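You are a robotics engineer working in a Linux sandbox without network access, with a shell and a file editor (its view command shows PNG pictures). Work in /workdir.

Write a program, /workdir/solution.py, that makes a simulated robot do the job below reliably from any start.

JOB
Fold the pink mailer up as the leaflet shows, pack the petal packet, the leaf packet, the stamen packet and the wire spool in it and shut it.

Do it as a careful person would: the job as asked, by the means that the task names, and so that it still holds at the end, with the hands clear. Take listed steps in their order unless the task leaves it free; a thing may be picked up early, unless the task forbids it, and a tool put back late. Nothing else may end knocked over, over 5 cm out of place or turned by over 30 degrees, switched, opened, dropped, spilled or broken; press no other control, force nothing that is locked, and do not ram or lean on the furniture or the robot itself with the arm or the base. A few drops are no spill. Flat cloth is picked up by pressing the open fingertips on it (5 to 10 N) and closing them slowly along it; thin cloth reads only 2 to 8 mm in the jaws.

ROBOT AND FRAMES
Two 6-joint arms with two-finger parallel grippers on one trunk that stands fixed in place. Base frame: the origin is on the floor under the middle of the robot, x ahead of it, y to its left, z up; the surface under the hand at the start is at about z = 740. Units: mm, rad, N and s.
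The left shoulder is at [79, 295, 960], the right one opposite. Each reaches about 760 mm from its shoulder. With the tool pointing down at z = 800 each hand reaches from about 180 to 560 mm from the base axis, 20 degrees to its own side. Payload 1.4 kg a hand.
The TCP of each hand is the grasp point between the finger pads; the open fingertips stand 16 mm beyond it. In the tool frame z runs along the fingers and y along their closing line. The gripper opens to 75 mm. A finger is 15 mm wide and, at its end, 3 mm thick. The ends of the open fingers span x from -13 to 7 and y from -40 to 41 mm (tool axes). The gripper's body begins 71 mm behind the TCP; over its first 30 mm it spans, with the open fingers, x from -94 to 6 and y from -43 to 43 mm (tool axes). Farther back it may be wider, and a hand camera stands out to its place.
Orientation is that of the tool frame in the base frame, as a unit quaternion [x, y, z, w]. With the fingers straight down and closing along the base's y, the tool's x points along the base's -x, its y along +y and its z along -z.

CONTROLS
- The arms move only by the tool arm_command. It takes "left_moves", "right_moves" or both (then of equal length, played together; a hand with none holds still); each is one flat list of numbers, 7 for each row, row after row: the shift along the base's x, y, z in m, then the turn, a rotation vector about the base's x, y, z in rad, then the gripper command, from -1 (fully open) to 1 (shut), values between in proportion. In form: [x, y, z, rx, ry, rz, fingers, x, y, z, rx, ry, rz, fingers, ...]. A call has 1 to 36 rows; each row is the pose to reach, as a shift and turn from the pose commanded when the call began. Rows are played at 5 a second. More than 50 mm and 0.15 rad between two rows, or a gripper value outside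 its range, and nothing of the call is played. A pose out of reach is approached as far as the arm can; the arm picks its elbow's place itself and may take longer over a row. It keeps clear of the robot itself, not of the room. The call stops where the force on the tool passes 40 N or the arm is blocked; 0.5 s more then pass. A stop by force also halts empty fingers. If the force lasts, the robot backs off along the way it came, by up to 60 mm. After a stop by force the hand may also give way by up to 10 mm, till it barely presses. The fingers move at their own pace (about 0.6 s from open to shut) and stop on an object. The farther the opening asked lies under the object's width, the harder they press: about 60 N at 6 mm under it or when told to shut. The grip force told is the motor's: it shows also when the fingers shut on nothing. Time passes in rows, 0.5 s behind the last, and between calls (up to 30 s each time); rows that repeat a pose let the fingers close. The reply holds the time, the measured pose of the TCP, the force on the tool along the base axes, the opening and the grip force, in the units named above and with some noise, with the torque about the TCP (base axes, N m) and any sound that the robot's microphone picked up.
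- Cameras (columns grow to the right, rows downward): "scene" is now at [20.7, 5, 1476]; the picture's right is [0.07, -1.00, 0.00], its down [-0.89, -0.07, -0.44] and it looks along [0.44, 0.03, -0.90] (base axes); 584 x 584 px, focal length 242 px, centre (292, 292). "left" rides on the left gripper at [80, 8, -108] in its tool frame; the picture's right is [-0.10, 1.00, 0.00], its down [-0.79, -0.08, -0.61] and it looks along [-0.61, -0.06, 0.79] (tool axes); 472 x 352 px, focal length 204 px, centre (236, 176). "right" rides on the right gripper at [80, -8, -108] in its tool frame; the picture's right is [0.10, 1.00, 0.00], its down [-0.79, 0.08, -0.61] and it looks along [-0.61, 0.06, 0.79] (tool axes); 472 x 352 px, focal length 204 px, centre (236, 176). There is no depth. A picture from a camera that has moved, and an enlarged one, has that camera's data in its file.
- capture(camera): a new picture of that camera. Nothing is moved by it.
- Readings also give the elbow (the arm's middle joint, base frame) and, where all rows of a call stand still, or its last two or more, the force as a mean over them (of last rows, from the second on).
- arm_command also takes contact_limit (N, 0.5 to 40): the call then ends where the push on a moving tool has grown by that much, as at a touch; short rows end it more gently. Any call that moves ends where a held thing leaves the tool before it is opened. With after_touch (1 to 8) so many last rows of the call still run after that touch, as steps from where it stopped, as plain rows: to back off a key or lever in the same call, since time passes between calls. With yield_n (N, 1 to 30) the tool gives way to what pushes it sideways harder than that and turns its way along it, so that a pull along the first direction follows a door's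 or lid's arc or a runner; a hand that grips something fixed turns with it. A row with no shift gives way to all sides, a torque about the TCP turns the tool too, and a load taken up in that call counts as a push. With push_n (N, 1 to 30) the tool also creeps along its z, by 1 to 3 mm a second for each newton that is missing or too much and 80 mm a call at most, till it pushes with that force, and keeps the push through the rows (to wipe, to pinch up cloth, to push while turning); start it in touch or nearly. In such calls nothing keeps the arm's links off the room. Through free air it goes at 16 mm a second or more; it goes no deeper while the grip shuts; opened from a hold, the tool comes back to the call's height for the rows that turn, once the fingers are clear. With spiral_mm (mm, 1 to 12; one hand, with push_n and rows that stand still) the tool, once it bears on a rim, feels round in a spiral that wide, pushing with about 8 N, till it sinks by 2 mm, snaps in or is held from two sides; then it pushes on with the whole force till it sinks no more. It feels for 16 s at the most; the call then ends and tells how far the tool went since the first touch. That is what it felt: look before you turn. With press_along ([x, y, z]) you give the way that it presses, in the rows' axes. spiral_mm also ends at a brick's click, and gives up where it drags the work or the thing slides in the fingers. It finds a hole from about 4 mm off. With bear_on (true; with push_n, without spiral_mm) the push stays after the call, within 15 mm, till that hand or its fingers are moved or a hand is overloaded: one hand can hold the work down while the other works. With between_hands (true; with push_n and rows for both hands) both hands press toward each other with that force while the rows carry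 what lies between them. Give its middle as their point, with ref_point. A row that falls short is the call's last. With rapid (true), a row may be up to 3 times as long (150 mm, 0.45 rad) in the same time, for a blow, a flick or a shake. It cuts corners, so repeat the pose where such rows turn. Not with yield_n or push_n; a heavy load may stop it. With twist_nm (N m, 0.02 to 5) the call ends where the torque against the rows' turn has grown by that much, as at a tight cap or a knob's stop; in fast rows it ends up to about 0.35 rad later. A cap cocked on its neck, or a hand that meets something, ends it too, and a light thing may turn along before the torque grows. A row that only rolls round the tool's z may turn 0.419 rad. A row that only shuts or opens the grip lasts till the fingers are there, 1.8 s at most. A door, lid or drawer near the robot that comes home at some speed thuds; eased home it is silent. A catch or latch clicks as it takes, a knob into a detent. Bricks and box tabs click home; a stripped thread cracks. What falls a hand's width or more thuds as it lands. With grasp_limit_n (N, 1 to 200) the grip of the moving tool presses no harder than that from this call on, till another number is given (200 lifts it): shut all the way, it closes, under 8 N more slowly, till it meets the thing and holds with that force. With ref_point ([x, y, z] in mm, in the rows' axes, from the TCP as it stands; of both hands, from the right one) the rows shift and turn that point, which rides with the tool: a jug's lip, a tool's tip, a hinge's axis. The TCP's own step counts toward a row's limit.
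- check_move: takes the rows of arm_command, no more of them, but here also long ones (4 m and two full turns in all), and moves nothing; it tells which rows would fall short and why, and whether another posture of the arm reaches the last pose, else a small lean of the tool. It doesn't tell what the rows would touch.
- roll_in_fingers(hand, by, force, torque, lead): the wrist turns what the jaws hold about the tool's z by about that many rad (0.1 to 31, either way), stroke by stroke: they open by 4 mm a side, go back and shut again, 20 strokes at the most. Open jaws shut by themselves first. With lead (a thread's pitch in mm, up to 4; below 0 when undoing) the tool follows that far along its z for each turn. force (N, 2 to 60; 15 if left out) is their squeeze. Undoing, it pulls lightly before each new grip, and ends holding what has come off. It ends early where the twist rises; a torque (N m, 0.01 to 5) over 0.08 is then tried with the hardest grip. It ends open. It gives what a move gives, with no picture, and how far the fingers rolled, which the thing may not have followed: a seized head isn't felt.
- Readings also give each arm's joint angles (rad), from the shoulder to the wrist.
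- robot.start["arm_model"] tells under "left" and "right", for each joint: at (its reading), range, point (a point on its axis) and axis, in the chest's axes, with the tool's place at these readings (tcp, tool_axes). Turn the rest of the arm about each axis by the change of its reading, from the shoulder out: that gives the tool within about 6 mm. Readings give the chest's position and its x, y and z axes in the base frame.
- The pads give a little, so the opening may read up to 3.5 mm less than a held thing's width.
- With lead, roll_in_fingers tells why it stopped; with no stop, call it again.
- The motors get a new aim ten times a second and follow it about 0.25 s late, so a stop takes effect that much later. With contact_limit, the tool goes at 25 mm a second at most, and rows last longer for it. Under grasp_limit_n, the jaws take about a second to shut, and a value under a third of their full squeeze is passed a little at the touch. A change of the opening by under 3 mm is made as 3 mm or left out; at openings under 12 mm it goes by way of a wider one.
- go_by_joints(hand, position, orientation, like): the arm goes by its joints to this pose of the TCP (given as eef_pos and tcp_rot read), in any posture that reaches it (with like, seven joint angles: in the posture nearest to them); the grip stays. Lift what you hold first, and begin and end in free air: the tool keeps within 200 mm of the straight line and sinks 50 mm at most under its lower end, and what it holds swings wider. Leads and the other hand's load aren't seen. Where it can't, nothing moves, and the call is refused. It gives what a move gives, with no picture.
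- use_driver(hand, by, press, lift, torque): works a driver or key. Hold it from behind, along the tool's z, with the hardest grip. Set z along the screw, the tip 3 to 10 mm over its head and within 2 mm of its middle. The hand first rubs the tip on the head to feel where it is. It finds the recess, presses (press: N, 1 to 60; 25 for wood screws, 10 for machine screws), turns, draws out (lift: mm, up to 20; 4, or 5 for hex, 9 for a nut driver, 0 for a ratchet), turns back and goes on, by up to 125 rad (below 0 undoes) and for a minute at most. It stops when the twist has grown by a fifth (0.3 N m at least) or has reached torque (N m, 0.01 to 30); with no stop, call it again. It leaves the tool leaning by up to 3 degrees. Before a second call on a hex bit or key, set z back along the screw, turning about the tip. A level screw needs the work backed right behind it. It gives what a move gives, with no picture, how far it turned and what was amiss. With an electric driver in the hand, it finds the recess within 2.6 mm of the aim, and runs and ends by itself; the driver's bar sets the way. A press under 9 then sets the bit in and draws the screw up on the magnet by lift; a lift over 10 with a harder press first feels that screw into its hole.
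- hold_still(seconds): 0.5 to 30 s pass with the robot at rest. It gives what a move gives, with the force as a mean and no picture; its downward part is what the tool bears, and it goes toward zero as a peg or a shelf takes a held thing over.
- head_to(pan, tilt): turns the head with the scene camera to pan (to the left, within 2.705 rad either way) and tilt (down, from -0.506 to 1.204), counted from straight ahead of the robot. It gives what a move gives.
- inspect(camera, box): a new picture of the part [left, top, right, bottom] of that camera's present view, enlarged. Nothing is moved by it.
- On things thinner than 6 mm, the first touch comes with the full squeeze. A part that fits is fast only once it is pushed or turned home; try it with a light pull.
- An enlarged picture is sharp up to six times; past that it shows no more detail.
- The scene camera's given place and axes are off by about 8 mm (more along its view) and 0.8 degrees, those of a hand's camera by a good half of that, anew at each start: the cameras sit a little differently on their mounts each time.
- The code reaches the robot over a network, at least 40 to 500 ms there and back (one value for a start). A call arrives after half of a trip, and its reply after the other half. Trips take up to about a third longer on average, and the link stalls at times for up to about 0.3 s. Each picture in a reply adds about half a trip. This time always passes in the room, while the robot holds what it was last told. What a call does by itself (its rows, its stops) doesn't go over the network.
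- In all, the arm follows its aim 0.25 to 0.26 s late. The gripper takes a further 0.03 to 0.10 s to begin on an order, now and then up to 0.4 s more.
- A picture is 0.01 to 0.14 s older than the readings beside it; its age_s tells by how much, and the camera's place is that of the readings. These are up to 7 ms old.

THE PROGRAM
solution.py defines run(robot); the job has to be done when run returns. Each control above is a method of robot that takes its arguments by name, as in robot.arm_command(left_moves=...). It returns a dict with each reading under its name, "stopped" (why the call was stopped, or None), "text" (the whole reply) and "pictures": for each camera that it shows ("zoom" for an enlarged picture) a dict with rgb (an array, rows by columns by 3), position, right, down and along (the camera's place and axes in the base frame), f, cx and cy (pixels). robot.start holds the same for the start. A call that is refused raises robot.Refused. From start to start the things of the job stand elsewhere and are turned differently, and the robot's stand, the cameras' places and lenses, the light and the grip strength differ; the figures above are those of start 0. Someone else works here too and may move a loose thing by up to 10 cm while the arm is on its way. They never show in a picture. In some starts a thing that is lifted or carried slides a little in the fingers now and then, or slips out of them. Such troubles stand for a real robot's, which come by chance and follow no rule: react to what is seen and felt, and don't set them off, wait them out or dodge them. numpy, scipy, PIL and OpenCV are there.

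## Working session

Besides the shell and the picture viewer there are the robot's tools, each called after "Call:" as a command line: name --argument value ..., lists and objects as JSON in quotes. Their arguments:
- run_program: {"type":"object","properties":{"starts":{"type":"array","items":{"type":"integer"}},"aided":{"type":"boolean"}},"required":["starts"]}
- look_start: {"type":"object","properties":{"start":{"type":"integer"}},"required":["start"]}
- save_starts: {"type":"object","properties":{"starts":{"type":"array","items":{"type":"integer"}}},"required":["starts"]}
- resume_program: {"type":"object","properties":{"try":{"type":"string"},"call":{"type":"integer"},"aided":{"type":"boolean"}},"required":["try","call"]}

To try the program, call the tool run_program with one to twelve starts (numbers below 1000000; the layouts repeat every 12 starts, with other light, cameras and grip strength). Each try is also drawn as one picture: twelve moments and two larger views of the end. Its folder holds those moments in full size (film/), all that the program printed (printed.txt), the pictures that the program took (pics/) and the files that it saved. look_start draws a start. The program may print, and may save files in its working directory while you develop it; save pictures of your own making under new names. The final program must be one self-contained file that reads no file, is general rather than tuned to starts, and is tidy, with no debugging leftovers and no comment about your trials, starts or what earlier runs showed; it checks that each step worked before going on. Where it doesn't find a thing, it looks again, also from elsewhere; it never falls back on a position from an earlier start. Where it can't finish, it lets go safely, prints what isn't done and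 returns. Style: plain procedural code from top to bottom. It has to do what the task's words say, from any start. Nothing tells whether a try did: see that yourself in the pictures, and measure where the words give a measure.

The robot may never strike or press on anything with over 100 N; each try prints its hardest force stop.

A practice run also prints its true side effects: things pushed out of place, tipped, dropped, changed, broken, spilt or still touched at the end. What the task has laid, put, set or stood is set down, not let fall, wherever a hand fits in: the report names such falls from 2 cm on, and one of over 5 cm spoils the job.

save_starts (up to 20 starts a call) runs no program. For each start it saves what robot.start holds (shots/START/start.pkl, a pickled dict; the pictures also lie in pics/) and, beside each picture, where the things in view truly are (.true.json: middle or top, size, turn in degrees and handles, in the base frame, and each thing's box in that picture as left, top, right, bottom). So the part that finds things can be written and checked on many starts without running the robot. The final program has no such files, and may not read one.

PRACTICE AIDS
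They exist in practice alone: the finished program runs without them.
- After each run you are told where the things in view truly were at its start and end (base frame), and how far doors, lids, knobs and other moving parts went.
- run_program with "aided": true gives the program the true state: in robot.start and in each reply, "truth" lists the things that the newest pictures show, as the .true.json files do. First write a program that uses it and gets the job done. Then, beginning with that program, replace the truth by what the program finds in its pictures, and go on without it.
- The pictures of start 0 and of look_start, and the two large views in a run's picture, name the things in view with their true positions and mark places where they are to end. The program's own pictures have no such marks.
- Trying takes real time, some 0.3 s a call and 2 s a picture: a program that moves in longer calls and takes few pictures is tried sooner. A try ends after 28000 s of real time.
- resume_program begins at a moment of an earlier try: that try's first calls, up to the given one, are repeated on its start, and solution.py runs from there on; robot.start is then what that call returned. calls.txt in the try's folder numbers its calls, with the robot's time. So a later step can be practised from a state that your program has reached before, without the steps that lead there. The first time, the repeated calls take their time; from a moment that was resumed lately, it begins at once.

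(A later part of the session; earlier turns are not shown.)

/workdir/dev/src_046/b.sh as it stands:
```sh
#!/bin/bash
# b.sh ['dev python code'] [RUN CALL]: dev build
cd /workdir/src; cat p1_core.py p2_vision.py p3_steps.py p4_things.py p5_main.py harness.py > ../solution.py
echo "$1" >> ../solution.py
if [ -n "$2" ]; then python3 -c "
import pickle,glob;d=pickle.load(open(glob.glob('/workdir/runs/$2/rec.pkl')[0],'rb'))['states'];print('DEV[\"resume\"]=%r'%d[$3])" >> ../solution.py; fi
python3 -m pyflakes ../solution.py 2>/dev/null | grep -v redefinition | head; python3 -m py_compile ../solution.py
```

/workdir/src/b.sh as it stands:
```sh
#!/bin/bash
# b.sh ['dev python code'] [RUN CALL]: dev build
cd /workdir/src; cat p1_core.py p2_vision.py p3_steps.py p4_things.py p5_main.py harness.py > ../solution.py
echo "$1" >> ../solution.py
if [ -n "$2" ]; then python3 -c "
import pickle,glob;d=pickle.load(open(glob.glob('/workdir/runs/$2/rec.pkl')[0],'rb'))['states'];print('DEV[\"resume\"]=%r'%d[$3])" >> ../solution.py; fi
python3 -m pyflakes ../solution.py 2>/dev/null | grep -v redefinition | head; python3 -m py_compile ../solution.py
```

```bash
cd /workdir
python3 dev/dry2.py 6 fold_ears 2>&1 | tail -40 | cut -c1-260; src/b.sh ""
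```

```text
calibrate t=4 n=2 
park stamen packet t=25 n=10 [30  0  0] [ 370. -440.    0.] 
park wire spool t=44 n=18 [ 40. 147.  15.] [ 475. -440. -117.] 
park leaf packet t=64 n=26 [36  0 15] [370. 440.  -0.] 
park petal packet t=86 n=34 [46  0 15] [475. 440.   0.] 
slide_blank t=100 n=39 
slide_blank t=116 n=44 
slide_blank t=130 n=49 
raise_front t=163 n=60 
fold_front t=196 n=67 
raise_back t=246 n=80 
fold_back t=291 n=89 
fold_ears right t=365 n=107 {'l UNREACH take_panel:2': (8, 0, 0), 'fold_ear:17 hands': (11, -6, -41, 92), 'fold_ear:19 hands': (21, 1, -31, 97)}
fold_ears left t=438 n=125 {'fold_ear:17 hands': (14, 19, -44, 93), 'fold_ear:19 hands': (23, 19, -29, 91)}
right_lid right t=479 n=139 
raise_side right t=516 n=151 
fold_side right t=558 n=164 
press_side right t=571 n=169 
raise_side left t=609 n=181 
fold_side left t=650 n=194 
press_side left t=664 n=199 
pack petal packet t=690 n=208 
pack leaf packet t=716 n=217 
pack stamen packet t=742 n=226 
pack wire spool t=767 n=235 
fold_tuck t=815 n=249 
fold_wings t=860 n=260 
shut_lid t=894 n=268 
The mailer is folded, packed and shut.
```

Call:
run_program --starts '[12,13,14,15,16,17,18,19,20,21,22,23]' --aided true

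```text
start 12: the program ran to its end; ended at 1014 s after 485 calls; force stops 0; side effects: none; picture: runs/049_start12/film.png
truly, at the start (base frame, mm): pink mailer middle [365.0, 81.0, 741.0], turned -89.0 degrees; petal packet middle [385.0, 404.0, 749.0], turned -99.0 degrees; pink mailer inside top [369.0, 81.0, 743.0], turned -89.0 degrees; leaf packet middle [489.0, 312.0, 748.0], turned 140.0 degrees; stamen packet middle [276.0, -341.0, 748.0], turned 123.0 degrees; wire spool middle [445.0, -329.0, 748.0], turned -89.0 degrees; pink mailer right wall top middle [369.0, -84.0, 741.0], turned to 0.0 degrees (shut 90.0, open 0.0); pink mailer right outer wall middle [368.0, -49.0, 741.0], turned to -0.0 degrees (shut 90.0, open 0.0); pink mailer right front ear middle [282.0, -41.0, 741.0], turned to -0.0 degrees (shut 90.0, open 0.0); pink mailer left outer wall middle [362.0, 211.0, 741.0], turned to -0.0 degrees (shut 90.0, open 0.0); pink mailer right inner wall middle [370.0, -118.0, 741.0], turned to 0.0 degrees (shut 90.0, open 0.0); pink mailer left wall top middle [361.0, 246.0, 741.0], turned to 0.0 degrees (shut 90.0, open 0.0); pink mailer left front ear middle [276.0, 199.0, 741.0], turned to -0.0 degrees (shut 90.0, open 0.0); pink mailer left back ear middle [449.0, 203.0, 741.0], turned to 0.0 degrees (shut 90.0, open 0.0); pink mailer front wall middle [278.0, 79.0, 741.0], turned to 0.0 degrees (shut 90.0, open 0.0); pink mailer back wall middle [453.0, 83.0, 741.0], turned to -0.0 degrees (shut 90.0, open 0.0)
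truly, at the end (base frame, mm): pink mailer middle [392.0, 3.0, 741.0], turned -91.0 degrees; petal packet middle [398.0, 60.0, 752.0], turned 172.0 degrees; pink mailer inside top [396.0, 3.0, 743.0], turned -91.0 degrees; leaf packet middle [392.0, 10.0, 751.0], turned 180.0 degrees; stamen packet middle [350.0, -439.0, 748.0], turned -179.0 degrees; wire spool middle [457.0, -439.0, 748.0], turned -60.0 degrees; pink mailer left lid wing middle [452.0, 113.0, 860.0], turned to 0.1 degrees (shut 90.0, open 0.0); pink mailer right lid wing middle [454.0, -107.0, 860.0], turned to -10.3 degrees (shut 90.0, open 0.0); pink mailer left wall top middle [393.0, 99.0, 805.0], turned to 80.1 degrees (shut 90.0, open 0.0); pink mailer right wall top middle [391.0, -92.0, 805.0], turned to 80.7 degrees (shut 90.0, open 0.0); pink mailer right outer wall middle [391.0, -95.0, 773.0], turned to 89.6 degrees (shut 90.0, open 0.0); pink mailer left inner wall middle [393.0, 95.0, 775.0], turned to 99.2 degrees (shut 90.0, open 0.0); pink mailer right inner wall middle [391.0, -88.0, 775.0], turned to 98.6 degrees (shut 90.0, open 0.0); pink mailer tuck flap middle [454.0, 3.0, 942.0], turned to -0.8 degrees (shut 90.0, open 0.0); pink mailer lid middle [451.0, 3.0, 859.0], turned to -0.6 degrees (shut 90.0, open 0.0); pink mailer front wall middle [335.0, 4.0, 773.0], turned to 89.2 degrees (shut 90.0, open 0.0)
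truly, parts that move: pink mailer right wall top turns from 90 (shut) to 0 (open) degrees: 0 at the start, 0 to 95.5 on the way, 80.7 at the end; pink mailer right outer wall turns from 90 (shut) to 0 (open) degrees: -0 at the start, -0 to 90.4 on the way, 89.6 at the end; pink mailer right front ear turns from 90 (shut) to 0 (open) degrees: -0 at the start, -9.9 to 155.6 on the way, 89.5 at the end; pink mailer left outer wall turns from 90 (shut) to 0 (open) degrees: -0 at the start, -0 to 90.4 on the way, 89.6 at the end; pink mailer right inner wall turns from 90 (shut) to 0 (open) degrees: 0 at the start, 0 to 107 on the way, 98.6 at the end; pink mailer left wall top turns from 90 (shut) to 0 (open) degrees: 0 at the start, 0 to 98.6 on the way, 80.1 at the end; pink mailer left front ear turns from 90 (shut) to 0 (open) degrees: -0 at the start, -9.9 to 148.8 on the way, 89.5 at the end; pink mailer left back ear turns from 90 (shut) to 0 (open) degrees: 0 at the start, -48.6 to 154.5 on the way, 89.5 at the end
Setback: the petal packet could not be gripped
Not done

start 13: the program ran to its end; ended at 1152 s after 429 calls; force stops 0; side effects: none; picture: runs/049_start13/film.png
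truly, at the start (base frame, mm): pink mailer middle [392.0, 17.0, 741.0], turned -173.0 degrees; petal packet middle [461.0, 209.0, 749.0], turned -44.0 degrees; pink mailer inside top [392.0, 13.0, 743.0], turned -173.0 degrees; leaf packet middle [343.0, 247.0, 748.0], turned 144.0 degrees; stamen packet middle [327.0, -395.0, 748.0], turned -92.0 degrees; wire spool middle [249.0, -177.0, 748.0], turned -5.0 degrees; pink mailer right lid wing middle [303.0, -170.0, 741.0], turned to 0.0 degrees (shut 90.0, open 0.0); pink mailer lid middle [412.0, -157.0, 741.0], turned to -0.0 degrees (shut 90.0, open 0.0); pink mailer tuck flap middle [422.0, -239.0, 741.0], turned to -0.0 degrees (shut 90.0, open 0.0); pink mailer right back ear middle [283.0, -83.0, 741.0], turned to 0.0 degrees (shut 90.0, open 0.0); pink mailer back wall middle [402.0, -71.0, 741.0], turned to -0.0 degrees (shut 90.0, open 0.0); pink mailer right front ear middle [263.0, 89.0, 741.0], turned to -0.0 degrees (shut 90.0, open 0.0); pink mailer front wall middle [382.0, 104.0, 741.0], turned to 0.0 degrees (shut 90.0, open 0.0); pink mailer left lid wing middle [522.0, -144.0, 741.0], turned to 0.0 degrees (shut 90.0, open 0.0); pink mailer right outer wall middle [263.0, 2.0, 741.0], turned to -0.0 degrees (shut 90.0, open 0.0); pink mailer right wall top middle [228.0, -3.0, 741.0], turned to -0.0 degrees (shut 90.0, open 0.0)
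truly, at the end (base frame, mm): pink mailer middle [542.0, 12.0, 741.0], turned -86.0 degrees; leaf packet middle [548.0, 17.0, 751.0], turned -177.0 degrees; pink mailer left wall top middle [535.0, 107.0, 805.0], turned to 81.0 degrees (shut 90.0, open 0.0); pink mailer right wall top middle [548.0, -83.0, 805.0], turned to 80.6 degrees (shut 90.0, open 0.0); pink mailer left outer wall middle [535.0, 110.0, 773.0], turned to 89.6 degrees (shut 90.0, open 0.0); pink mailer left inner wall middle [536.0, 103.0, 775.0], turned to 98.3 degrees (shut 90.0, open 0.0); pink mailer left lid wing middle [537.0, 99.0, 779.0], turned to 89.0 degrees (shut 90.0, open 0.0); pink mailer right outer wall middle [548.0, -86.0, 773.0], turned to 89.6 degrees (shut 90.0, open 0.0); pink mailer right inner wall middle [547.0, -79.0, 775.0], turned to 98.7 degrees (shut 90.0, open 0.0); pink mailer right lid wing middle [548.0, -75.0, 779.0], turned to 89.0 degrees (shut 90.0, open 0.0); pink mailer front wall middle [485.0, 8.0, 773.0], turned to 89.2 degrees (shut 90.0, open 0.0); pink mailer tuck flap middle [488.0, 8.0, 772.0], turned to 88.4 degrees (shut 90.0, open 0.0)
truly, parts that move: pink mailer right lid wing turns from 90 (shut) to 0 (open) degrees: 0 at the start, -25.8 to 91.9 on the way, 89 at the end; pink mailer lid turns from 90 (shut) to 0 (open) degrees: -0 at the start, -15.5 to 91.2 on the way, 91.2 at the end; pink mailer tuck flap turns from 90 (shut) to 0 (open) degrees: -0 at the start, -0.9 to 116.4 on the way, 88.4 at the end; pink mailer right back ear turns from 90 (shut) to 0 (open) degrees: 0 at the start, -49.6 to 150.6 on the way, 89.5 at the end; pink mailer back wall turns from 90 (shut) to 0 (open) degrees: -0 at the start, -0 to 153.8 on the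 way, 91.2 at the end; pink mailer right front ear turns from 90 (shut) to 0 (open) degrees: -0 at the start, -7.8 to 151.7 on the way, 89.5 at the end; pink mailer front wall turns from 90 (shut) to 0 (open) degrees: 0 at the start, 0 to 138.7 on the way, 89.2 at the end; pink mailer left lid wing turns from 90 (shut) to 0 (open) degrees: 0 at the start, 0 to 90.2 on the way, 89 at the end
The mailer is folded, packed and shut.

start 14: the program ran to its end; ended at 1053 s after 461 calls; force stops 0; side effects: none; picture: runs/049_start14/film.png
truly, at the start (base frame, mm): pink mailer middle [496.0, -92.0, 741.0], turned 96.0 degrees; petal packet middle [310.0, 100.0, 749.0], turned -113.0 degrees; pink mailer inside top [492.0, -92.0, 743.0], turned 96.0 degrees; leaf packet middle [493.0, 305.0, 748.0], turned -118.0 degrees; stamen packet middle [354.0, -412.0, 748.0], turned 56.0 degrees; wire spool middle [276.0, -437.0, 748.0], turned -152.0 degrees; pink mailer left lid wing middle [334.0, -220.0, 741.0], turned to 0.0 degrees (shut 90.0, open 0.0); pink mailer right lid wing middle [310.0, -1.0, 741.0], turned to 0.0 degrees (shut 90.0, open 0.0); pink mailer left back ear middle [422.0, -221.0, 741.0], turned to 0.0 degrees (shut 90.0, open 0.0); pink mailer lid middle [322.0, -111.0, 741.0], turned to -0.0 degrees (shut 90.0, open 0.0); pink mailer back wall middle [408.0, -101.0, 741.0], turned to -0.0 degrees (shut 90.0, open 0.0); pink mailer tuck flap middle [240.0, -120.0, 741.0], turned to -0.0 degrees (shut 90.0, open 0.0); pink mailer right back ear middle [397.0, 18.0, 741.0], turned to 0.0 degrees (shut 90.0, open 0.0); pink mailer left outer wall middle [510.0, -221.0, 741.0], turned to -0.0 degrees (shut 90.0, open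 0.0); pink mailer left wall top middle [513.0, -256.0, 741.0], turned to 0.0 degrees (shut 90.0, open 0.0); pink mailer left inner wall middle [517.0, -290.0, 741.0], turned to 0.0 degrees (shut 90.0, open 0.0)
truly, at the end (base frame, mm): pink mailer middle [395.0, -2.0, 741.0], turned -91.0 degrees; petal packet middle [401.0, 40.0, 752.0], turned 179.0 degrees; pink mailer inside top [399.0, -2.0, 743.0], turned -91.0 degrees; leaf packet middle [354.0, 437.0, 748.0], turned 180.0 degrees; stamen packet middle [455.0, -447.0, 748.0], turned 0.0 degrees; wire spool middle [276.0, -437.0, 748.0], turned -152.0 degrees; pink mailer left lid wing middle [455.0, 108.0, 860.0], turned to 0.1 degrees (shut 90.0, open 0.0); pink mailer right lid wing middle [456.0, -112.0, 860.0], turned to -10.1 degrees (shut 90.0, open 0.0); pink mailer left wall top middle [396.0, 94.0, 805.0], turned to 81.6 degrees (shut 90.0, open 0.0); pink mailer right wall top middle [394.0, -97.0, 805.0], turned to 80.1 degrees (shut 90.0, open 0.0); pink mailer left inner wall middle [396.0, 90.0, 775.0], turned to 97.6 degrees (shut 90.0, open 0.0); pink mailer right outer wall middle [394.0, -100.0, 773.0], turned to 89.6 degrees (shut 90.0, open 0.0); pink mailer right inner wall middle [394.0, -93.0, 775.0], turned to 99.2 degrees (shut 90.0, open 0.0); pink mailer tuck flap middle [456.0, -2.0, 942.0], turned to -0.5 degrees (shut 90.0, open 0.0); pink mailer lid middle [454.0, -2.0, 859.0], turned to -0.4 degrees (shut 90.0, open 0.0); pink mailer front wall middle [338.0, -1.0, 773.0], turned to 89.4 degrees (shut 90.0, open 0.0)
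truly, parts that move: pink mailer left lid wing turns from 90 (shut) to 0 (open) degrees: 0 at the start, 0 to 0.2 on the way, 0.1 at the end; pink mailer right lid wing turns from 90 (shut) to 0 (open) degrees: 0 at the start, -25.1 to 17.5 on the way, -10.1 at the end; pink mailer left back ear turns from 90 (shut) to 0 (open) degrees: 0 at the start, -49.3 to 144.7 on the way, 89.5 at the end; pink mailer lid turns from 90 (shut) to 0 (open) degrees: -0 at the start, -7.6 to 4.2 on the way, -0.4 at the end; pink mailer back wall turns from 90 (shut) to 0 (open) degrees: -0 at the start, -0 to 153.7 on the way, 89.2 at the end; pink mailer tuck flap turns from 90 (shut) to 0 (open) degrees: -0 at the start, -0.7 to 0.4 on the way, -0.5 at the end; pink mailer right back ear turns from 90 (shut) to 0 (open) degrees: 0 at the start, -49.3 to 155.8 on the way, 89.5 at the end; pink mailer left outer wall turns from 90 (shut) to 0 (open) degrees: -0 at the start, -0.2 to 90.3 on the way, 89.6 at the end
Not done

start 15: the program ran to its end; ended at 1372 s after 499 calls; force stops 0; side effects: none; picture: runs/049_start15/film.png
truly, at the start (base frame, mm): pink mailer middle [392.0, 37.0, 741.0], turned 115.0 degrees; petal packet middle [334.0, 346.0, 749.0], turned 26.0 degrees; pink mailer inside top [388.0, 35.0, 743.0], turned 115.0 degrees; leaf packet middle [482.0, 262.0, 748.0], turned 82.0 degrees; stamen packet middle [596.0, -251.0, 748.0], turned -68.0 degrees; wire spool middle [393.0, -253.0, 748.0], turned 167.0 degrees; pink mailer left back ear middle [365.0, -108.0, 741.0], turned to 0.0 degrees (shut 90.0, open 0.0); pink mailer left lid wing middle [281.0, -137.0, 741.0], turned to 0.0 degrees (shut 90.0, open 0.0); pink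 mailer back wall middle [312.0, -1.0, 741.0], turned to -0.0 degrees (shut 90.0, open 0.0); pink mailer lid middle [234.0, -37.0, 741.0], turned to -0.0 degrees (shut 90.0, open 0.0); pink mailer right outer wall middle [337.0, 155.0, 741.0], turned to -0.0 degrees (shut 90.0, open 0.0); pink mailer right wall top middle [322.0, 186.0, 741.0], turned to 0.0 degrees (shut 90.0, open 0.0); pink mailer right back ear middle [263.0, 109.0, 741.0], turned to 0.0 degrees (shut 90.0, open 0.0); pink mailer right inner wall middle [308.0, 217.0, 741.0], turned to 0.0 degrees (shut 90.0, open 0.0); pink mailer left outer wall middle [447.0, -81.0, 741.0], turned to -0.0 degrees (shut 90.0, open 0.0); pink mailer left wall top middle [462.0, -112.0, 741.0], turned to 0.0 degrees (shut 90.0, open 0.0)
truly, at the end (base frame, mm): pink mailer middle [544.0, -5.0, 741.0], turned -85.0 degrees; leaf packet middle [549.0, -2.0, 751.0], turned 1.0 degrees; pink mailer left wall top middle [536.0, 90.0, 805.0], turned to 80.9 degrees (shut 90.0, open 0.0); pink mailer left front ear middle [504.0, 87.0, 772.0], turned to 89.5 degrees (shut 90.0, open 0.0); pink mailer right front ear middle [521.0, -102.0, 772.0], turned to 89.5 degrees (shut 90.0, open 0.0); pink mailer right wall top middle [553.0, -99.0, 805.0], turned to 80.3 degrees (shut 90.0, open 0.0); pink mailer left outer wall middle [535.0, 94.0, 773.0], turned to 89.7 degrees (shut 90.0, open 0.0); pink mailer left inner wall middle [536.0, 87.0, 775.0], turned to 99.0 degrees (shut 90.0, open 0.0); pink mailer left lid wing middle [537.0, 83.0, 779.0], turned to 88.4 degrees (shut 90.0, open 0.0); pink mailer right outer wall middle [553.0, -103.0, 773.0], turned to 89.6 degrees (shut 90.0, open 0.0); pink mailer right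 inner wall middle [552.0, -96.0, 775.0], turned to 99.0 degrees (shut 90.0, open 0.0); pink mailer right lid wing middle [553.0, -91.0, 779.0], turned to 89.0 degrees (shut 90.0, open 0.0); pink mailer front wall middle [488.0, -10.0, 773.0], turned to 89.2 degrees (shut 90.0, open 0.0); pink mailer tuck flap middle [491.0, -9.0, 772.0], turned to 88.3 degrees (shut 90.0, open 0.0)
truly, parts that move: pink mailer left back ear turns from 90 (shut) to 0 (open) degrees: 0 at the start, -46.6 to 148.7 on the way, 89.5 at the end; pink mailer left lid wing turns from 90 (shut) to 0 (open) degrees: 0 at the start, -1.3 to 89.5 on the way, 88.4 at the end; pink mailer back wall turns from 90 (shut) to 0 (open) degrees: -0 at the start, -0.1 to 152.9 on the way, 91.2 at the end; pink mailer lid turns from 90 (shut) to 0 (open) degrees: -0 at the start, -16.6 to 91.3 on the way, 91.3 at the end; pink mailer right outer wall turns from 90 (shut) to 0 (open) degrees: -0 at the start, -0 to 90.4 on the way, 89.6 at the end; pink mailer right wall top turns from 90 (shut) to 0 (open) degrees: 0 at the start, 0 to 96.2 on the way, 80.3 at the end; pink mailer right back ear turns from 90 (shut) to 0 (open) degrees: 0 at the start, -46.6 to 149.1 on the way, 89.5 at the end; pink mailer right inner wall turns from 90 (shut) to 0 (open) degrees: 0 at the start, -0.1 to 111.1 on the way, 99 at the end
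The mailer is folded, packed and shut.

start 16: the program ran to its end; ended at 1355 s after 515 calls; force stops 0; side effects: none; picture: runs/049_start16/film.png
truly, at the start (base frame, mm): pink mailer middle [457.0, -83.0, 741.0], turned -87.0 degrees; petal packet middle [401.0, 248.0, 749.0], turned -6.0 degrees; pink mailer inside top [461.0, -82.0, 743.0], turned -87.0 degrees; leaf packet middle [579.0, 212.0, 748.0], turned -8.0 degrees; stamen packet middle [587.0, -330.0, 748.0], turned -20.0 degrees; wire spool middle [418.0, -429.0, 748.0], turned 154.0 degrees; pink mailer right front ear middle [376.0, -207.0, 741.0], turned to -0.0 degrees (shut 90.0, open 0.0); pink mailer left front ear middle [364.0, 33.0, 741.0], turned to -0.0 degrees (shut 90.0, open 0.0); pink mailer right outer wall middle [463.0, -212.0, 741.0], turned to -0.0 degrees (shut 90.0, open 0.0); pink mailer right wall top middle [465.0, -247.0, 741.0], turned to 0.0 degrees (shut 90.0, open 0.0); pink mailer right inner wall middle [467.0, -281.0, 741.0], turned to 0.0 degrees (shut 90.0, open 0.0); pink mailer left inner wall middle [447.0, 116.0, 741.0], turned to 0.0 degrees (shut 90.0, open 0.0); pink mailer front wall middle [369.0, -87.0, 741.0], turned to 0.0 degrees (shut 90.0, open 0.0); pink mailer left wall top middle [448.0, 82.0, 741.0], turned to 0.0 degrees (shut 90.0, open 0.0); pink mailer left outer wall middle [450.0, 47.0, 741.0], turned to -0.0 degrees (shut 90.0, open 0.0); pink mailer right back ear middle [549.0, -198.0, 741.0], turned to 0.0 degrees (shut 90.0, open 0.0)
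truly, at the end (base frame, mm): pink mailer middle [564.0, -10.0, 741.0], turned -80.0 degrees; petal packet middle [556.0, 45.0, 752.0], turned 6.0 degrees; pink mailer inside top [567.0, -9.0, 743.0], turned -80.0 degrees; leaf packet middle [568.0, -7.0, 751.0], turned 7.0 degrees; stamen packet middle [593.0, -46.0, 751.0], turned 11.0 degrees; wire spool middle [544.0, -58.0, 751.0], turned 165.0 degrees; pink mailer left lid wing middle [552.0, 78.0, 834.0], turned to 87.2 degrees (shut 90.0, open 0.0); pink mailer left wall top middle [547.0, 84.0, 805.0], turned to 80.7 degrees (shut 90.0, open 0.0); pink mailer left front ear middle [516.0, 78.0, 772.0], turned to 89.5 degrees (shut 90.0, open 0.0); pink mailer right lid wing middle [584.0, -96.0, 834.0], turned to 87.3 degrees (shut 90.0, open 0.0); pink mailer right wall top middle [581.0, -103.0, 805.0], turned to 80.6 degrees (shut 90.0, open 0.0); pink mailer left outer wall middle [546.0, 87.0, 773.0], turned to 89.6 degrees (shut 90.0, open 0.0); pink mailer left inner wall middle [547.0, 80.0, 775.0], turned to 98.6 degrees (shut 90.0, open 0.0); pink mailer right outer wall middle [581.0, -107.0, 773.0], turned to 89.6 degrees (shut 90.0, open 0.0); pink mailer right inner wall middle [580.0, -100.0, 775.0], turned to 98.6 degrees (shut 90.0, open 0.0); pink mailer tuck flap middle [527.0, -16.0, 886.0], turned to 62.9 degrees (shut 90.0, open 0.0)
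truly, parts that move: pink mailer right front ear turns from 90 (shut) to 0 (open) degrees: -0 at the start, -5.6 to 148.4 on the way, 89.5 at the end; pink mailer left front ear turns from 90 (shut) to 0 (open) degrees: -0 at the start, -5.6 to 149.3 on the way, 89.5 at the end; pink mailer right outer wall turns from 90 (shut) to 0 (open) degrees: -0 at the start, -0 to 90 on the way, 89.6 at the end; pink mailer right wall top turns from 90 (shut) to 0 (open) degrees: 0 at the start, 0 to 94 on the way, 80.6 at the end; pink mailer right inner wall turns from 90 (shut) to 0 (open) degrees: 0 at the start, 0 to 110.6 on the way, 98.6 at the end; pink mailer left inner wall turns from 90 (shut) to 0 (open) degrees: 0 at the start, 0 to 107.8 on the way, 98.6 at the end; pink mailer front wall turns from 90 (shut) to 0 (open) degrees: 0 at the start, 0 to 137.6 on the way, 89.9 at the end; pink mailer left wall top turns from 90 (shut) to 0 (open) degrees: 0 at the start, -0.1 to 98.3 on the way, 80.7 at the end
Setback: stopped in row 33 (left hand): the arm was blocked (hand on something outside); the commanded pose is now the measured one
Setback: stopped in row 33 (left hand): the arm was blocked (hand on something outside); the commanded pose is now the measured one
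Setback: stopped in row 33 (left hand): the arm was blocked (hand on something outside); the commanded pose is now the measured one
Setback: stopped in row 32 (left hand): the arm was blocked (hand on something outside); the commanded pose is now the measured one
Setback: stopped in row 33 (left hand): the arm was blocked (hand on something outside); the commanded pose is now the measured one
Setback: stopped in row 33 (left hand): the arm was blocked (hand on something outside); the commanded pose is now the measured one
Not done

start 17: the program ran to its end; ended at 1250 s after 548 calls; force stops 0; side effects: none; picture: runs/049_start17/film.png
truly, at the start (base frame, mm): pink mailer middle [375.0, 28.0, 741.0], turned -63.0 degrees; petal packet middle [414.0, 375.0, 749.0], turned 166.0 degrees; pink mailer inside top [379.0, 30.0, 743.0], turned -63.0 degrees; leaf packet middle [560.0, 277.0, 748.0], turned -22.0 degrees; stamen packet middle [420.0, -349.0, 748.0], turned -17.0 degrees; wire spool middle [609.0, -137.0, 748.0], turned 54.0 degrees; pink mailer left wall top middle [299.0, 174.0, 741.0], turned to 0.0 degrees (shut 90.0, open 0.0); pink mailer left outer wall middle [315.0, 143.0, 741.0], turned to -0.0 degrees (shut 90.0, open 0.0); pink mailer left back ear middle [397.0, 174.0, 741.0], turned to 0.0 degrees (shut 90.0, open 0.0); pink mailer left inner wall middle [284.0, 205.0, 741.0], turned to 0.0 degrees (shut 90.0, open 0.0); pink mailer left front ear middle [243.0, 95.0, 741.0], turned to -0.0 degrees (shut 90.0, open 0.0); pink mailer left lid wing middle [480.0, 206.0, 741.0], turned to 0.0 degrees (shut 90.0, open 0.0); pink mailer back wall middle [453.0, 68.0, 741.0], turned to -0.0 degrees (shut 90.0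, open 0.0); pink mailer front wall middle [297.0, -12.0, 741.0], turned to 0.0 degrees (shut 90.0, open 0.0); pink mailer lid middle [530.0, 108.0, 741.0], turned to -0.0 degrees (shut 90.0, open 0.0); pink mailer tuck flap middle [604.0, 146.0, 741.0], turned to -0.0 degrees (shut 90.0, open 0.0)
truly, at the end (base frame, mm): pink mailer middle [400.0, -7.0, 741.0], turned -90.0 degrees; petal packet middle [407.0, 49.0, 752.0], turned 171.0 degrees; pink mailer inside top [404.0, -7.0, 743.0], turned -90.0 degrees; leaf packet middle [402.0, -2.0, 751.0], turned -1.0 degrees; stamen packet middle [365.0, -450.0, 748.0], turned 0.0 degrees; wire spool middle [474.0, -450.0, 748.0], turned 83.0 degrees; pink mailer left lid wing middle [458.0, 103.0, 860.0], turned to 0.2 degrees (shut 90.0, open 0.0); pink mailer right lid wing middle [464.0, -117.0, 860.0], turned to -12.0 degrees (shut 90.0, open 0.0); pink mailer left wall top middle [400.0, 88.0, 805.0], turned to 80.6 degrees (shut 90.0, open 0.0); pink mailer right wall top middle [400.0, -102.0, 805.0], turned to 80.5 degrees (shut 90.0, open 0.0); pink mailer right outer wall middle [400.0, -106.0, 773.0], turned to 89.6 degrees (shut 90.0, open 0.0); pink mailer left inner wall middle [400.0, 84.0, 775.0], turned to 98.7 degrees (shut 90.0, open 0.0); pink mailer right inner wall middle [400.0, -99.0, 775.0], turned to 98.8 degrees (shut 90.0, open 0.0); pink mailer tuck flap middle [461.0, -7.0, 942.0], turned to -0.8 degrees (shut 90.0, open 0.0); pink mailer lid middle [459.0, -7.0, 859.0], turned to -0.5 degrees (shut 90.0, open 0.0); pink mailer front wall middle [343.0, -7.0, 773.0], turned to 89.3 degrees (shut 90.0, open 0.0)
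truly, parts that move: pink mailer left wall top turns from 90 (shut) to 0 (open) degrees: 0 at the start, -0.3 to 98.9 on the way, 80.6 at the end; pink mailer left outer wall turns from 90 (shut) to 0 (open) degrees: -0 at the start, -0 to 90.4 on the way, 89.6 at the end; pink mailer left back ear turns from 90 (shut) to 0 (open) degrees: 0 at the start, -42.8 to 153.9 on the way, 89.5 at the end; pink mailer left inner wall turns from 90 (shut) to 0 (open) degrees: 0 at the start, 0 to 110.8 on the way, 98.7 at the end; pink mailer left front ear turns from 90 (shut) to 0 (open) degrees: -0 at the start, -10.8 to 147.4 on the way, 89.5 at the end; pink mailer left lid wing turns from 90 (shut) to 0 (open) degrees: 0 at the start, 0 to 0.3 on the way, 0.2 at the end; pink mailer back wall turns from 90 (shut) to 0 (open) degrees: -0 at the start, -0 to 151.9 on the way, 89.2 at the end; pink mailer front wall turns from 90 (shut) to 0 (open) degrees: 0 at the start, 0 to 140.2 on the way, 89.3 at the end
Not done

start 18: the program ran to its end; ended at 1687 s after 618 calls; force stops 0; side effects: none; picture: runs/049_start18/film.png
truly, at the start (base frame, mm): pink mailer middle [472.0, -49.0, 741.0], turned -109.0 degrees; petal packet middle [362.0, 204.0, 749.0], turned 80.0 degrees; pink mailer inside top [476.0, -50.0, 743.0], turned -109.0 degrees; leaf packet middle [599.0, 268.0, 748.0], turned -51.0 degrees; stamen packet middle [490.0, -348.0, 748.0], turned 105.0 degrees; wire spool middle [378.0, -328.0, 748.0], turned -147.0 degrees; pink mailer left front ear middle [430.0, 93.0, 741.0], turned to -0.0 degrees (shut 90.0, open 0.0); pink mailer front wall middle [389.0, -20.0, 741.0], turned to 0.0 degrees (shut 90.0, open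 0.0); pink mailer right front ear middle [351.0, -134.0, 741.0], turned to -0.0 degrees (shut 90.0, open 0.0); pink mailer right inner wall middle [406.0, -237.0, 741.0], turned to 0.0 degrees (shut 90.0, open 0.0); pink mailer right wall top middle [418.0, -205.0, 741.0], turned to 0.0 degrees (shut 90.0, open 0.0); pink mailer right outer wall middle [429.0, -172.0, 741.0], turned to -0.0 degrees (shut 90.0, open 0.0); pink mailer left outer wall middle [515.0, 74.0, 741.0], turned to -0.0 degrees (shut 90.0, open 0.0); pink mailer left wall top middle [527.0, 106.0, 741.0], turned to 0.0 degrees (shut 90.0, open 0.0); pink mailer right back ear middle [514.0, -191.0, 741.0], turned to 0.0 degrees (shut 90.0, open 0.0); pink mailer left inner wall middle [538.0, 139.0, 741.0], turned to 0.0 degrees (shut 90.0, open 0.0)
truly, at the end (base frame, mm): pink mailer middle [597.0, -3.0, 741.0], turned -80.0 degrees; petal packet middle [591.0, 55.0, 752.0], turned 4.0 degrees; pink mailer inside top [601.0, -3.0, 743.0], turned -80.0 degrees; leaf packet middle [602.0, 4.0, 751.0], turned 10.0 degrees; stamen packet middle [632.0, -42.0, 751.0], turned 9.0 degrees; pink mailer left wall top middle [580.0, 90.0, 805.0], turned to 80.5 degrees (shut 90.0, open 0.0); pink mailer left front ear middle [549.0, 85.0, 771.0], turned to 89.5 degrees (shut 90.0, open 0.0); pink mailer left lid wing middle [576.0, 82.0, 800.0], turned to 88.6 degrees (shut 90.0, open 0.0); pink mailer left outer wall middle [579.0, 94.0, 773.0], turned to 89.6 degrees (shut 90.0, open 0.0); pink mailer right wall top middle [614.0, -97.0, 805.0], turned to 79.9 degrees (shut 90.0, open 0.0); pink mailer right lid wing middle [608.0, -90.0, 800.0], turned to 88.6 degrees (shut 90.0, open 0.0);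 pink mailer left inner wall middle [580.0, 87.0, 775.0], turned to 98.7 degrees (shut 90.0, open 0.0); pink mailer right outer wall middle [615.0, -100.0, 773.0], turned to 89.6 degrees (shut 90.0, open 0.0); pink mailer tuck flap middle [529.0, -16.0, 820.0], turned to 63.5 degrees (shut 90.0, open 0.0); pink mailer right inner wall middle [613.0, -93.0, 775.0], turned to 99.4 degrees (shut 90.0, open 0.0)
truly, parts that move: pink mailer left front ear turns from 90 (shut) to 0 (open) degrees: -0 at the start, -6.3 to 147.1 on the way, 89.5 at the end; pink mailer front wall turns from 90 (shut) to 0 (open) degrees: 0 at the start, 0 to 138 on the way, 90.6 at the end; pink mailer right front ear turns from 90 (shut) to 0 (open) degrees: -0 at the start, -6.3 to 153.4 on the way, 89.5 at the end; pink mailer right inner wall turns from 90 (shut) to 0 (open) degrees: 0 at the start, 0 to 111.2 on the way, 99.4 at the end; pink mailer right wall top turns from 90 (shut) to 0 (open) degrees: 0 at the start, 0 to 92.5 on the way, 79.9 at the end; pink mailer right outer wall turns from 90 (shut) to 0 (open) degrees: -0 at the start, -0 to 90.4 on the way, 89.6 at the end; pink mailer left outer wall turns from 90 (shut) to 0 (open) degrees: -0 at the start, -0.2 to 90.4 on the way, 89.6 at the end; pink mailer left wall top turns from 90 (shut) to 0 (open) degrees: 0 at the start, -0.3 to 98.9 on the way, 80.5 at the end
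Setback: stopped in row 32 (left hand): the arm was blocked (hand on something outside); the commanded pose is now the measured one
Setback: stopped in row 32 (left hand): the arm was blocked (hand on something outside); the commanded pose is now the measured one
Setback: stopped in row 32 (left hand): the arm was blocked (hand on something outside); the commanded pose is now the measured one
Setback: stopped in row 32 (left hand): the arm was blocked (hand on something outside); the commanded pose is now the measured one
Setback: stopped in row 32 (left hand): the arm was blocked (hand on something outside); the commanded pose is now the measured one
Not done

start 19: the program ran to its end; ended at 1407 s after 479 calls; force stops 1, the hardest at 40 N; side effects: none; picture: runs/049_start19/film.png
truly, at the start (base frame, mm): pink mailer middle [469.0, -69.0, 741.0], turned -126.0 degrees; petal packet middle [461.0, 170.0, 749.0], turned 114.0 degrees; pink mailer inside top [472.0, -71.0, 743.0], turned -126.0 degrees; leaf packet middle [555.0, 212.0, 748.0], turned -96.0 degrees; stamen packet middle [414.0, -343.0, 748.0], turned 97.0 degrees; wire spool middle [666.0, -404.0, 748.0], turned 68.0 degrees; pink mailer right inner wall middle [350.0, -229.0, 741.0], turned to 0.0 degrees (shut 90.0, open 0.0); pink mailer right wall top middle [371.0, -201.0, 741.0], turned to 0.0 degrees (shut 90.0, open 0.0); pink mailer right outer wall middle [391.0, -173.0, 741.0], turned to -0.0 degrees (shut 90.0, open 0.0); pink mailer right back ear middle [467.0, -217.0, 741.0], turned to 0.0 degrees (shut 90.0, open 0.0); pink mailer right front ear middle [328.0, -114.0, 741.0], turned to -0.0 degrees (shut 90.0, open 0.0); pink mailer right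 lid wing middle [544.0, -261.0, 741.0], turned to 0.0 degrees (shut 90.0, open 0.0); pink mailer back wall middle [540.0, -121.0, 741.0], turned to -0.0 degrees (shut 90.0, open 0.0); pink mailer front wall middle [398.0, -17.0, 741.0], turned to 0.0 degrees (shut 90.0, open 0.0); pink mailer lid middle [609.0, -172.0, 741.0], turned to -0.0 degrees (shut 90.0, open 0.0); pink mailer tuck flap middle [676.0, -221.0, 741.0], turned to -0.0 degrees (shut 90.0, open 0.0)
truly, at the end (base frame, mm): pink mailer middle [548.0, 11.0, 741.0], turned -87.0 degrees; leaf packet middle [556.0, 14.0, 751.0], turned -179.0 degrees; pink mailer left front ear middle [512.0, 105.0, 772.0], turned to 89.5 degrees (shut 90.0, open 0.0); pink mailer left wall top middle [544.0, 107.0, 805.0], turned to 80.9 degrees (shut 90.0, open 0.0); pink mailer right front ear middle [521.0, -85.0, 772.0], turned to 89.5 degrees (shut 90.0, open 0.0); pink mailer right wall top middle [552.0, -84.0, 805.0], turned to 79.9 degrees (shut 90.0, open 0.0); pink mailer left outer wall middle [544.0, 110.0, 773.0], turned to 89.6 degrees (shut 90.0, open 0.0); pink mailer right outer wall middle [553.0, -87.0, 773.0], turned to 89.6 degrees (shut 90.0, open 0.0); pink mailer left inner wall middle [544.0, 103.0, 775.0], turned to 98.5 degrees (shut 90.0, open 0.0); pink mailer left lid wing middle [545.0, 99.0, 779.0], turned to 88.9 degrees (shut 90.0, open 0.0); pink mailer right inner wall middle [552.0, -80.0, 775.0], turned to 99.3 degrees (shut 90.0, open 0.0); pink mailer right lid wing middle [553.0, -76.0, 779.0], turned to 89.0 degrees (shut 90.0, open 0.0); pink mailer front wall middle [491.0, 9.0, 773.0], turned to 89.2 degrees (shut 90.0, open 0.0); pink mailer tuck flap middle [494.0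, 9.0, 772.0], turned to 88.3 degrees (shut 90.0, open 0.0)
truly, parts that move: pink mailer right inner wall turns from 90 (shut) to 0 (open) degrees: 0 at the start, -0.1 to 109.2 on the way, 99.3 at the end; pink mailer right wall top turns from 90 (shut) to 0 (open) degrees: 0 at the start, -0.1 to 88.4 on the way, 79.9 at the end; pink mailer right outer wall turns from 90 (shut) to 0 (open) degrees: -0 at the start, -0 to 90.4 on the way, 89.6 at the end; pink mailer right back ear turns from 90 (shut) to 0 (open) degrees: 0 at the start, -33.5 to 149.1 on the way, 89.5 at the end; pink mailer right front ear turns from 90 (shut) to 0 (open) degrees: -0 at the start, -6.1 to 149.8 on the way, 89.5 at the end; pink mailer right lid wing turns from 90 (shut) to 0 (open) degrees: 0 at the start, -25.8 to 90.7 on the way, 89 at the end; pink mailer back wall turns from 90 (shut) to 0 (open) degrees: -0 at the start, -0.1 to 149.6 on the way, 91.2 at the end; pink mailer front wall turns from 90 (shut) to 0 (open) degrees: 0 at the start, 0 to 137.9 on the way, 89.2 at the end
Setback: stopped in row 2 (right hand): the force on the tool passed its limit at 40 N (the readings are from after the stop); the commanded pose is now the measured one
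The mailer is folded, packed and shut.

start 20: the program ran to its end; ended at 1692 s after 538 calls; force stops 0; side effects: none; picture: runs/049_start20/film.png
truly, at the start (base frame, mm): pink mailer middle [336.0, -20.0, 741.0], turned -173.0 degrees; petal packet middle [299.0, 227.0, 749.0], turned -92.0 degrees; pink mailer inside top [337.0, -24.0, 743.0], turned -173.0 degrees; leaf packet middle [505.0, 178.0, 748.0], turned -134.0 degrees; stamen packet middle [447.0, -442.0, 748.0], turned -155.0 degrees; wire spool middle [223.0, -444.0, 748.0], turned 158.0 degrees; pink mailer front wall middle [326.0, 67.0, 741.0], turned to 0.0 degrees (shut 90.0, open 0.0); pink mailer right front ear middle [207.0, 52.0, 741.0], turned to -0.0 degrees (shut 90.0, open 0.0); pink mailer left front ear middle [445.0, 80.0, 741.0], turned to -0.0 degrees (shut 90.0, open 0.0); pink mailer tuck flap middle [367.0, -275.0, 741.0], turned to -0.0 degrees (shut 90.0, open 0.0); pink mailer right outer wall middle [207.0, -36.0, 741.0], turned to -0.0 degrees (shut 90.0, open 0.0); pink mailer lid middle [357.0, -193.0, 741.0], turned to -0.0 degrees (shut 90.0, open 0.0); pink mailer left outer wall middle [465.0, -5.0, 741.0], turned to -0.0 degrees (shut 90.0, open 0.0); pink mailer right lid wing middle [248.0, -207.0, 741.0], turned to 0.0 degrees (shut 90.0, open 0.0); pink mailer back wall middle [347.0, -108.0, 741.0], turned to -0.0 degrees (shut 90.0, open 0.0); pink mailer left wall top middle [500.0, 0.0, 741.0], turned to 0.0 degrees (shut 90.0, open 0.0)
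truly, at the end (base frame, mm): pink mailer middle [437.0, -7.0, 741.0], turned -92.0 degrees; petal packet middle [445.0, 49.0, 752.0], turned 170.0 degrees; pink mailer inside top [441.0, -8.0, 743.0], turned -92.0 degrees; leaf packet middle [438.0, -3.0, 751.0], turned 175.0 degrees; stamen packet middle [451.0, -49.0, 751.0], turned 178.0 degrees; wire spool middle [406.0, -52.0, 751.0], turned -173.0 degrees; pink mailer right lid wing middle [505.0, -120.0, 858.0], turned to -11.0 degrees (shut 90.0, open 0.0); pink mailer right wall top middle [434.0, -103.0, 805.0], turned to 80.4 degrees (shut 90.0, open 0.0); pink mailer left lid wing middle [507.0, 101.0, 859.0], turned to 0.4 degrees (shut 90.0, open 0.0); pink mailer left wall top middle [440.0, 88.0, 805.0], turned to 80.6 degrees (shut 90.0, open 0.0); pink mailer right outer wall middle [434.0, -106.0, 773.0], turned to 89.6 degrees (shut 90.0, open 0.0); pink mailer right inner wall middle [434.0, -99.0, 775.0], turned to 98.8 degrees (shut 90.0, open 0.0); pink mailer left outer wall middle [440.0, 91.0, 773.0], turned to 89.6 degrees (shut 90.0, open 0.0); pink mailer left inner wall middle [439.0, 84.0, 775.0], turned to 98.6 degrees (shut 90.0, open 0.0); pink mailer tuck flap middle [491.0, -9.0, 926.0], turned to 70.6 degrees (shut 90.0, open 0.0); pink mailer lid middle [504.0, -10.0, 858.0], turned to -11.5 degrees (shut 90.0, open 0.0)
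truly, parts that move: pink mailer front wall turns from 90 (shut) to 0 (open) degrees: 0 at the start, -0.1 to 138.4 on the way, 89.9 at the end; pink mailer right front ear turns from 90 (shut) to 0 (open) degrees: -0 at the start, -7.1 to 153.6 on the way, 89.5 at the end; pink mailer left front ear turns from 90 (shut) to 0 (open) degrees: -0 at the start, -7.1 to 153.8 on the way, 89.5 at the end; pink mailer tuck flap turns from 90 (shut) to 0 (open) degrees: -0 at the start, -3.9 to 118.6 on the way, 70.6 at the end; pink mailer right outer wall turns from 90 (shut) to 0 (open) degrees: -0 at the start, -0 to 90.4 on the way, 89.6 at the end; pink mailer lid turns from 90 (shut) to 0 (open) degrees: -0 at the start, -28.8 to 4.6 on the way, -11.5 at the end; pink mailer left outer wall turns from 90 (shut) to 0 (open) degrees: -0 at the start, -0.2 to 90.4 on the way, 89.6 at the end; pink mailer right lid wing turns from 90 (shut) to 0 (open) degrees: 0 at the start, -25.5 to 18.7 on the way, -11 at the end
Not done

start 21: the program ran to its end; ended at 1266 s after 490 calls; force stops 0; side effects: none; picture: runs/049_start21/film.png
truly, at the start (base frame, mm): pink mailer middle [390.0, -11.0, 741.0], turned -133.0 degrees; petal packet middle [468.0, 311.0, 749.0], turned 5.0 degrees; pink mailer inside top [393.0, -13.0, 743.0], turned -133.0 degrees; leaf packet middle [357.0, 245.0, 748.0], turned 74.0 degrees; stamen packet middle [286.0, -356.0, 748.0], turned 32.0 degrees; wire spool middle [362.0, -353.0, 748.0], turned 48.0 degrees; pink mailer right back ear middle [372.0, -158.0, 741.0], turned to 0.0 degrees (shut 90.0, open 0.0); pink mailer right wall top middle [278.0, -132.0, 741.0], turned to 0.0 degrees (shut 90.0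, open 0.0); pink mailer right outer wall middle [302.0, -106.0, 741.0], turned to -0.0 degrees (shut 90.0, open 0.0); pink mailer right inner wall middle [255.0, -157.0, 741.0], turned to 0.0 degrees (shut 90.0, open 0.0); pink mailer right lid wing middle [443.0, -210.0, 741.0], turned to 0.0 degrees (shut 90.0, open 0.0); pink mailer back wall middle [455.0, -71.0, 741.0], turned to -0.0 degrees (shut 90.0, open 0.0); pink mailer front wall middle [325.0, 49.0, 741.0], turned to 0.0 degrees (shut 90.0, open 0.0); pink mailer left front ear middle [407.0, 136.0, 741.0], turned to -0.0 degrees (shut 90.0, open 0.0); pink mailer right front ear middle [245.0, -40.0, 741.0], turned to -0.0 degrees (shut 90.0, open 0.0); pink mailer lid middle [518.0, -129.0, 741.0], turned to -0.0 degrees (shut 90.0, open 0.0)
truly, at the end (base frame, mm): pink mailer middle [601.0, 6.0, 741.0], turned -77.0 degrees; petal packet middle [596.0, 62.0, 752.0], turned 7.0 degrees; leaf packet middle [604.0, 10.0, 751.0], turned 11.0 degrees; stamen packet middle [631.0, -28.0, 751.0], turned 13.0 degrees; pink mailer left wall top middle [579.0, 99.0, 805.0], turned to 82.0 degrees (shut 90.0, open 0.0); pink mailer left front ear middle [549.0, 91.0, 771.0], turned to 89.5 degrees (shut 90.0, open 0.0); pink mailer left lid wing middle [577.0, 90.0, 798.0], turned to 88.6 degrees (shut 90.0, open 0.0); pink mailer left outer wall middle [579.0, 102.0, 773.0], turned to 89.6 degrees (shut 90.0, open 0.0); pink mailer right wall top middle [623.0, -87.0, 805.0], turned to 80.5 degrees (shut 90.0, open 0.0); pink mailer left inner wall middle [580.0, 95.0, 774.0], turned to 97.3 degrees (shut 90.0, open 0.0); pink mailer right lid wing middle [618.0, -80.0, 798.0], turned to 88.6 degrees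 (shut 90.0, open 0.0); pink mailer tuck flap middle [535.0, -10.0, 815.0], turned to 64.4 degrees (shut 90.0, open 0.0); pink mailer right outer wall middle [624.0, -90.0, 773.0], turned to 89.6 degrees (shut 90.0, open 0.0); pink mailer right inner wall middle [622.0, -83.0, 775.0], turned to 98.8 degrees (shut 90.0, open 0.0); pink mailer front wall middle [547.0, -7.0, 773.0], turned to 90.6 degrees (shut 90.0, open 0.0)
truly, parts that move: pink mailer right back ear turns from 90 (shut) to 0 (open) degrees: 0 at the start, -42.5 to 149.5 on the way, 89.5 at the end; pink mailer right wall top turns from 90 (shut) to 0 (open) degrees: 0 at the start, 0 to 96.9 on the way, 80.5 at the end; pink mailer right outer wall turns from 90 (shut) to 0 (open) degrees: -0 at the start, -0 to 90.4 on the way, 89.6 at the end; pink mailer right inner wall turns from 90 (shut) to 0 (open) degrees: 0 at the start, 0 to 108.6 on the way, 98.8 at the end; pink mailer right lid wing turns from 90 (shut) to 0 (open) degrees: 0 at the start, -25.6 to 89.6 on the way, 88.6 at the end; pink mailer back wall turns from 90 (shut) to 0 (open) degrees: -0 at the start, -0 to 151.9 on the way, 91.2 at the end; pink mailer front wall turns from 90 (shut) to 0 (open) degrees: 0 at the start, 0 to 138.8 on the way, 90.6 at the end; pink mailer left front ear turns from 90 (shut) to 0 (open) degrees: -0 at the start, -8.1 to 148.6 on the way, 89.5 at the end
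Setback: stopped in row 8 (right hand): the held thing left the tool; the commanded pose is now the measured one
Setback: stopped in row 32 (left hand): the arm was blocked (hand on something outside); the commanded pose is now the measured one
Setback: stopped in row 33 (left hand): the arm was blocked (hand on something outside); the commanded pose is now the measured one
Setback: stopped in row 33 (left hand): the arm was blocked (hand on something outside); the commanded pose is now the measured one
Setback: stopped in row 33 (left hand): the arm was blocked (hand on something outside); the commanded pose is now the measured one
Setback: stopped in row 33 (left hand): the arm was blocked (hand on something outside); the commanded pose is now the measured one
Not done

start 22: the program ran to its end; ended at 1188 s after 482 calls; force stops 0; side effects: none; picture: runs/049_start22/film.png
truly, at the start (base frame, mm): pink mailer middle [338.0, 95.0, 741.0], turned -96.0 degrees; petal packet middle [455.0, 385.0, 749.0], turned -42.0 degrees; pink mailer inside top [342.0, 94.0, 743.0], turned -96.0 degrees; leaf packet middle [326.0, 397.0, 748.0], turned -118.0 degrees; stamen packet middle [490.0, -230.0, 748.0], turned -122.0 degrees; wire spool middle [298.0, -198.0, 748.0], turned -51.0 degrees; pink mailer left wall top middle [355.0, 259.0, 741.0], turned to 0.0 degrees (shut 90.0, open 0.0); pink mailer left outer wall middle [351.0, 224.0, 741.0], turned to -0.0 degrees (shut 90.0, open 0.0); pink mailer left front ear middle [264.0, 223.0, 741.0], turned to -0.0 degrees (shut 90.0, open 0.0); pink mailer left inner wall middle [358.0, 293.0, 741.0], turned to 0.0 degrees (shut 90.0, open 0.0); pink mailer right front ear middle [240.0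, -16.0, 741.0], turned to -0.0 degrees (shut 90.0, open 0.0); pink mailer right wall top middle [322.0, -69.0, 741.0], turned to 0.0 degrees (shut 90.0, open 0.0); pink mailer right outer wall middle [325.0, -35.0, 741.0], turned to -0.0 degrees (shut 90.0, open 0.0); pink mailer right inner wall middle [318.0, -104.0, 741.0], turned to 0.0 degrees (shut 90.0, open 0.0); pink mailer left back ear middle [436.0, 205.0, 741.0], turned to 0.0 degrees (shut 90.0, open 0.0); pink mailer front wall middle [251.0, 103.0, 741.0], turned to 0.0 degrees (shut 90.0, open 0.0)
truly, at the end (base frame, mm): pink mailer middle [545.0, 9.0, 741.0], turned -87.0 degrees; leaf packet middle [545.0, 13.0, 751.0], turned -178.0 degrees; pink mailer left front ear middle [509.0, 102.0, 772.0], turned to 89.5 degrees (shut 90.0, open 0.0); pink mailer left wall top middle [540.0, 104.0, 805.0], turned to 80.8 degrees (shut 90.0, open 0.0); pink mailer right front ear middle [517.0, -88.0, 772.0], turned to 89.5 degrees (shut 90.0, open 0.0); pink mailer right wall top middle [549.0, -87.0, 805.0], turned to 80.6 degrees (shut 90.0, open 0.0); pink mailer left outer wall middle [540.0, 107.0, 773.0], turned to 89.6 degrees (shut 90.0, open 0.0); pink mailer right outer wall middle [549.0, -90.0, 773.0], turned to 89.6 degrees (shut 90.0, open 0.0); pink mailer left inner wall middle [541.0, 100.0, 775.0], turned to 98.5 degrees (shut 90.0, open 0.0); pink mailer left lid wing middle [542.0, 96.0, 779.0], turned to 89.0 degrees (shut 90.0, open 0.0); pink mailer right inner wall middle [549.0, -83.0, 775.0], turned to 98.7 degrees (shut 90.0, open 0.0); pink mailer right lid wing middle [549.0, -79.0, 779.0], turned to 89.0 degrees (shut 90.0, open 0.0); pink mailer front wall middle [488.0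, 6.0, 773.0], turned to 89.2 degrees (shut 90.0, open 0.0); pink mailer tuck flap middle [491.0, 6.0, 772.0], turned to 88.4 degrees (shut 90.0, open 0.0)
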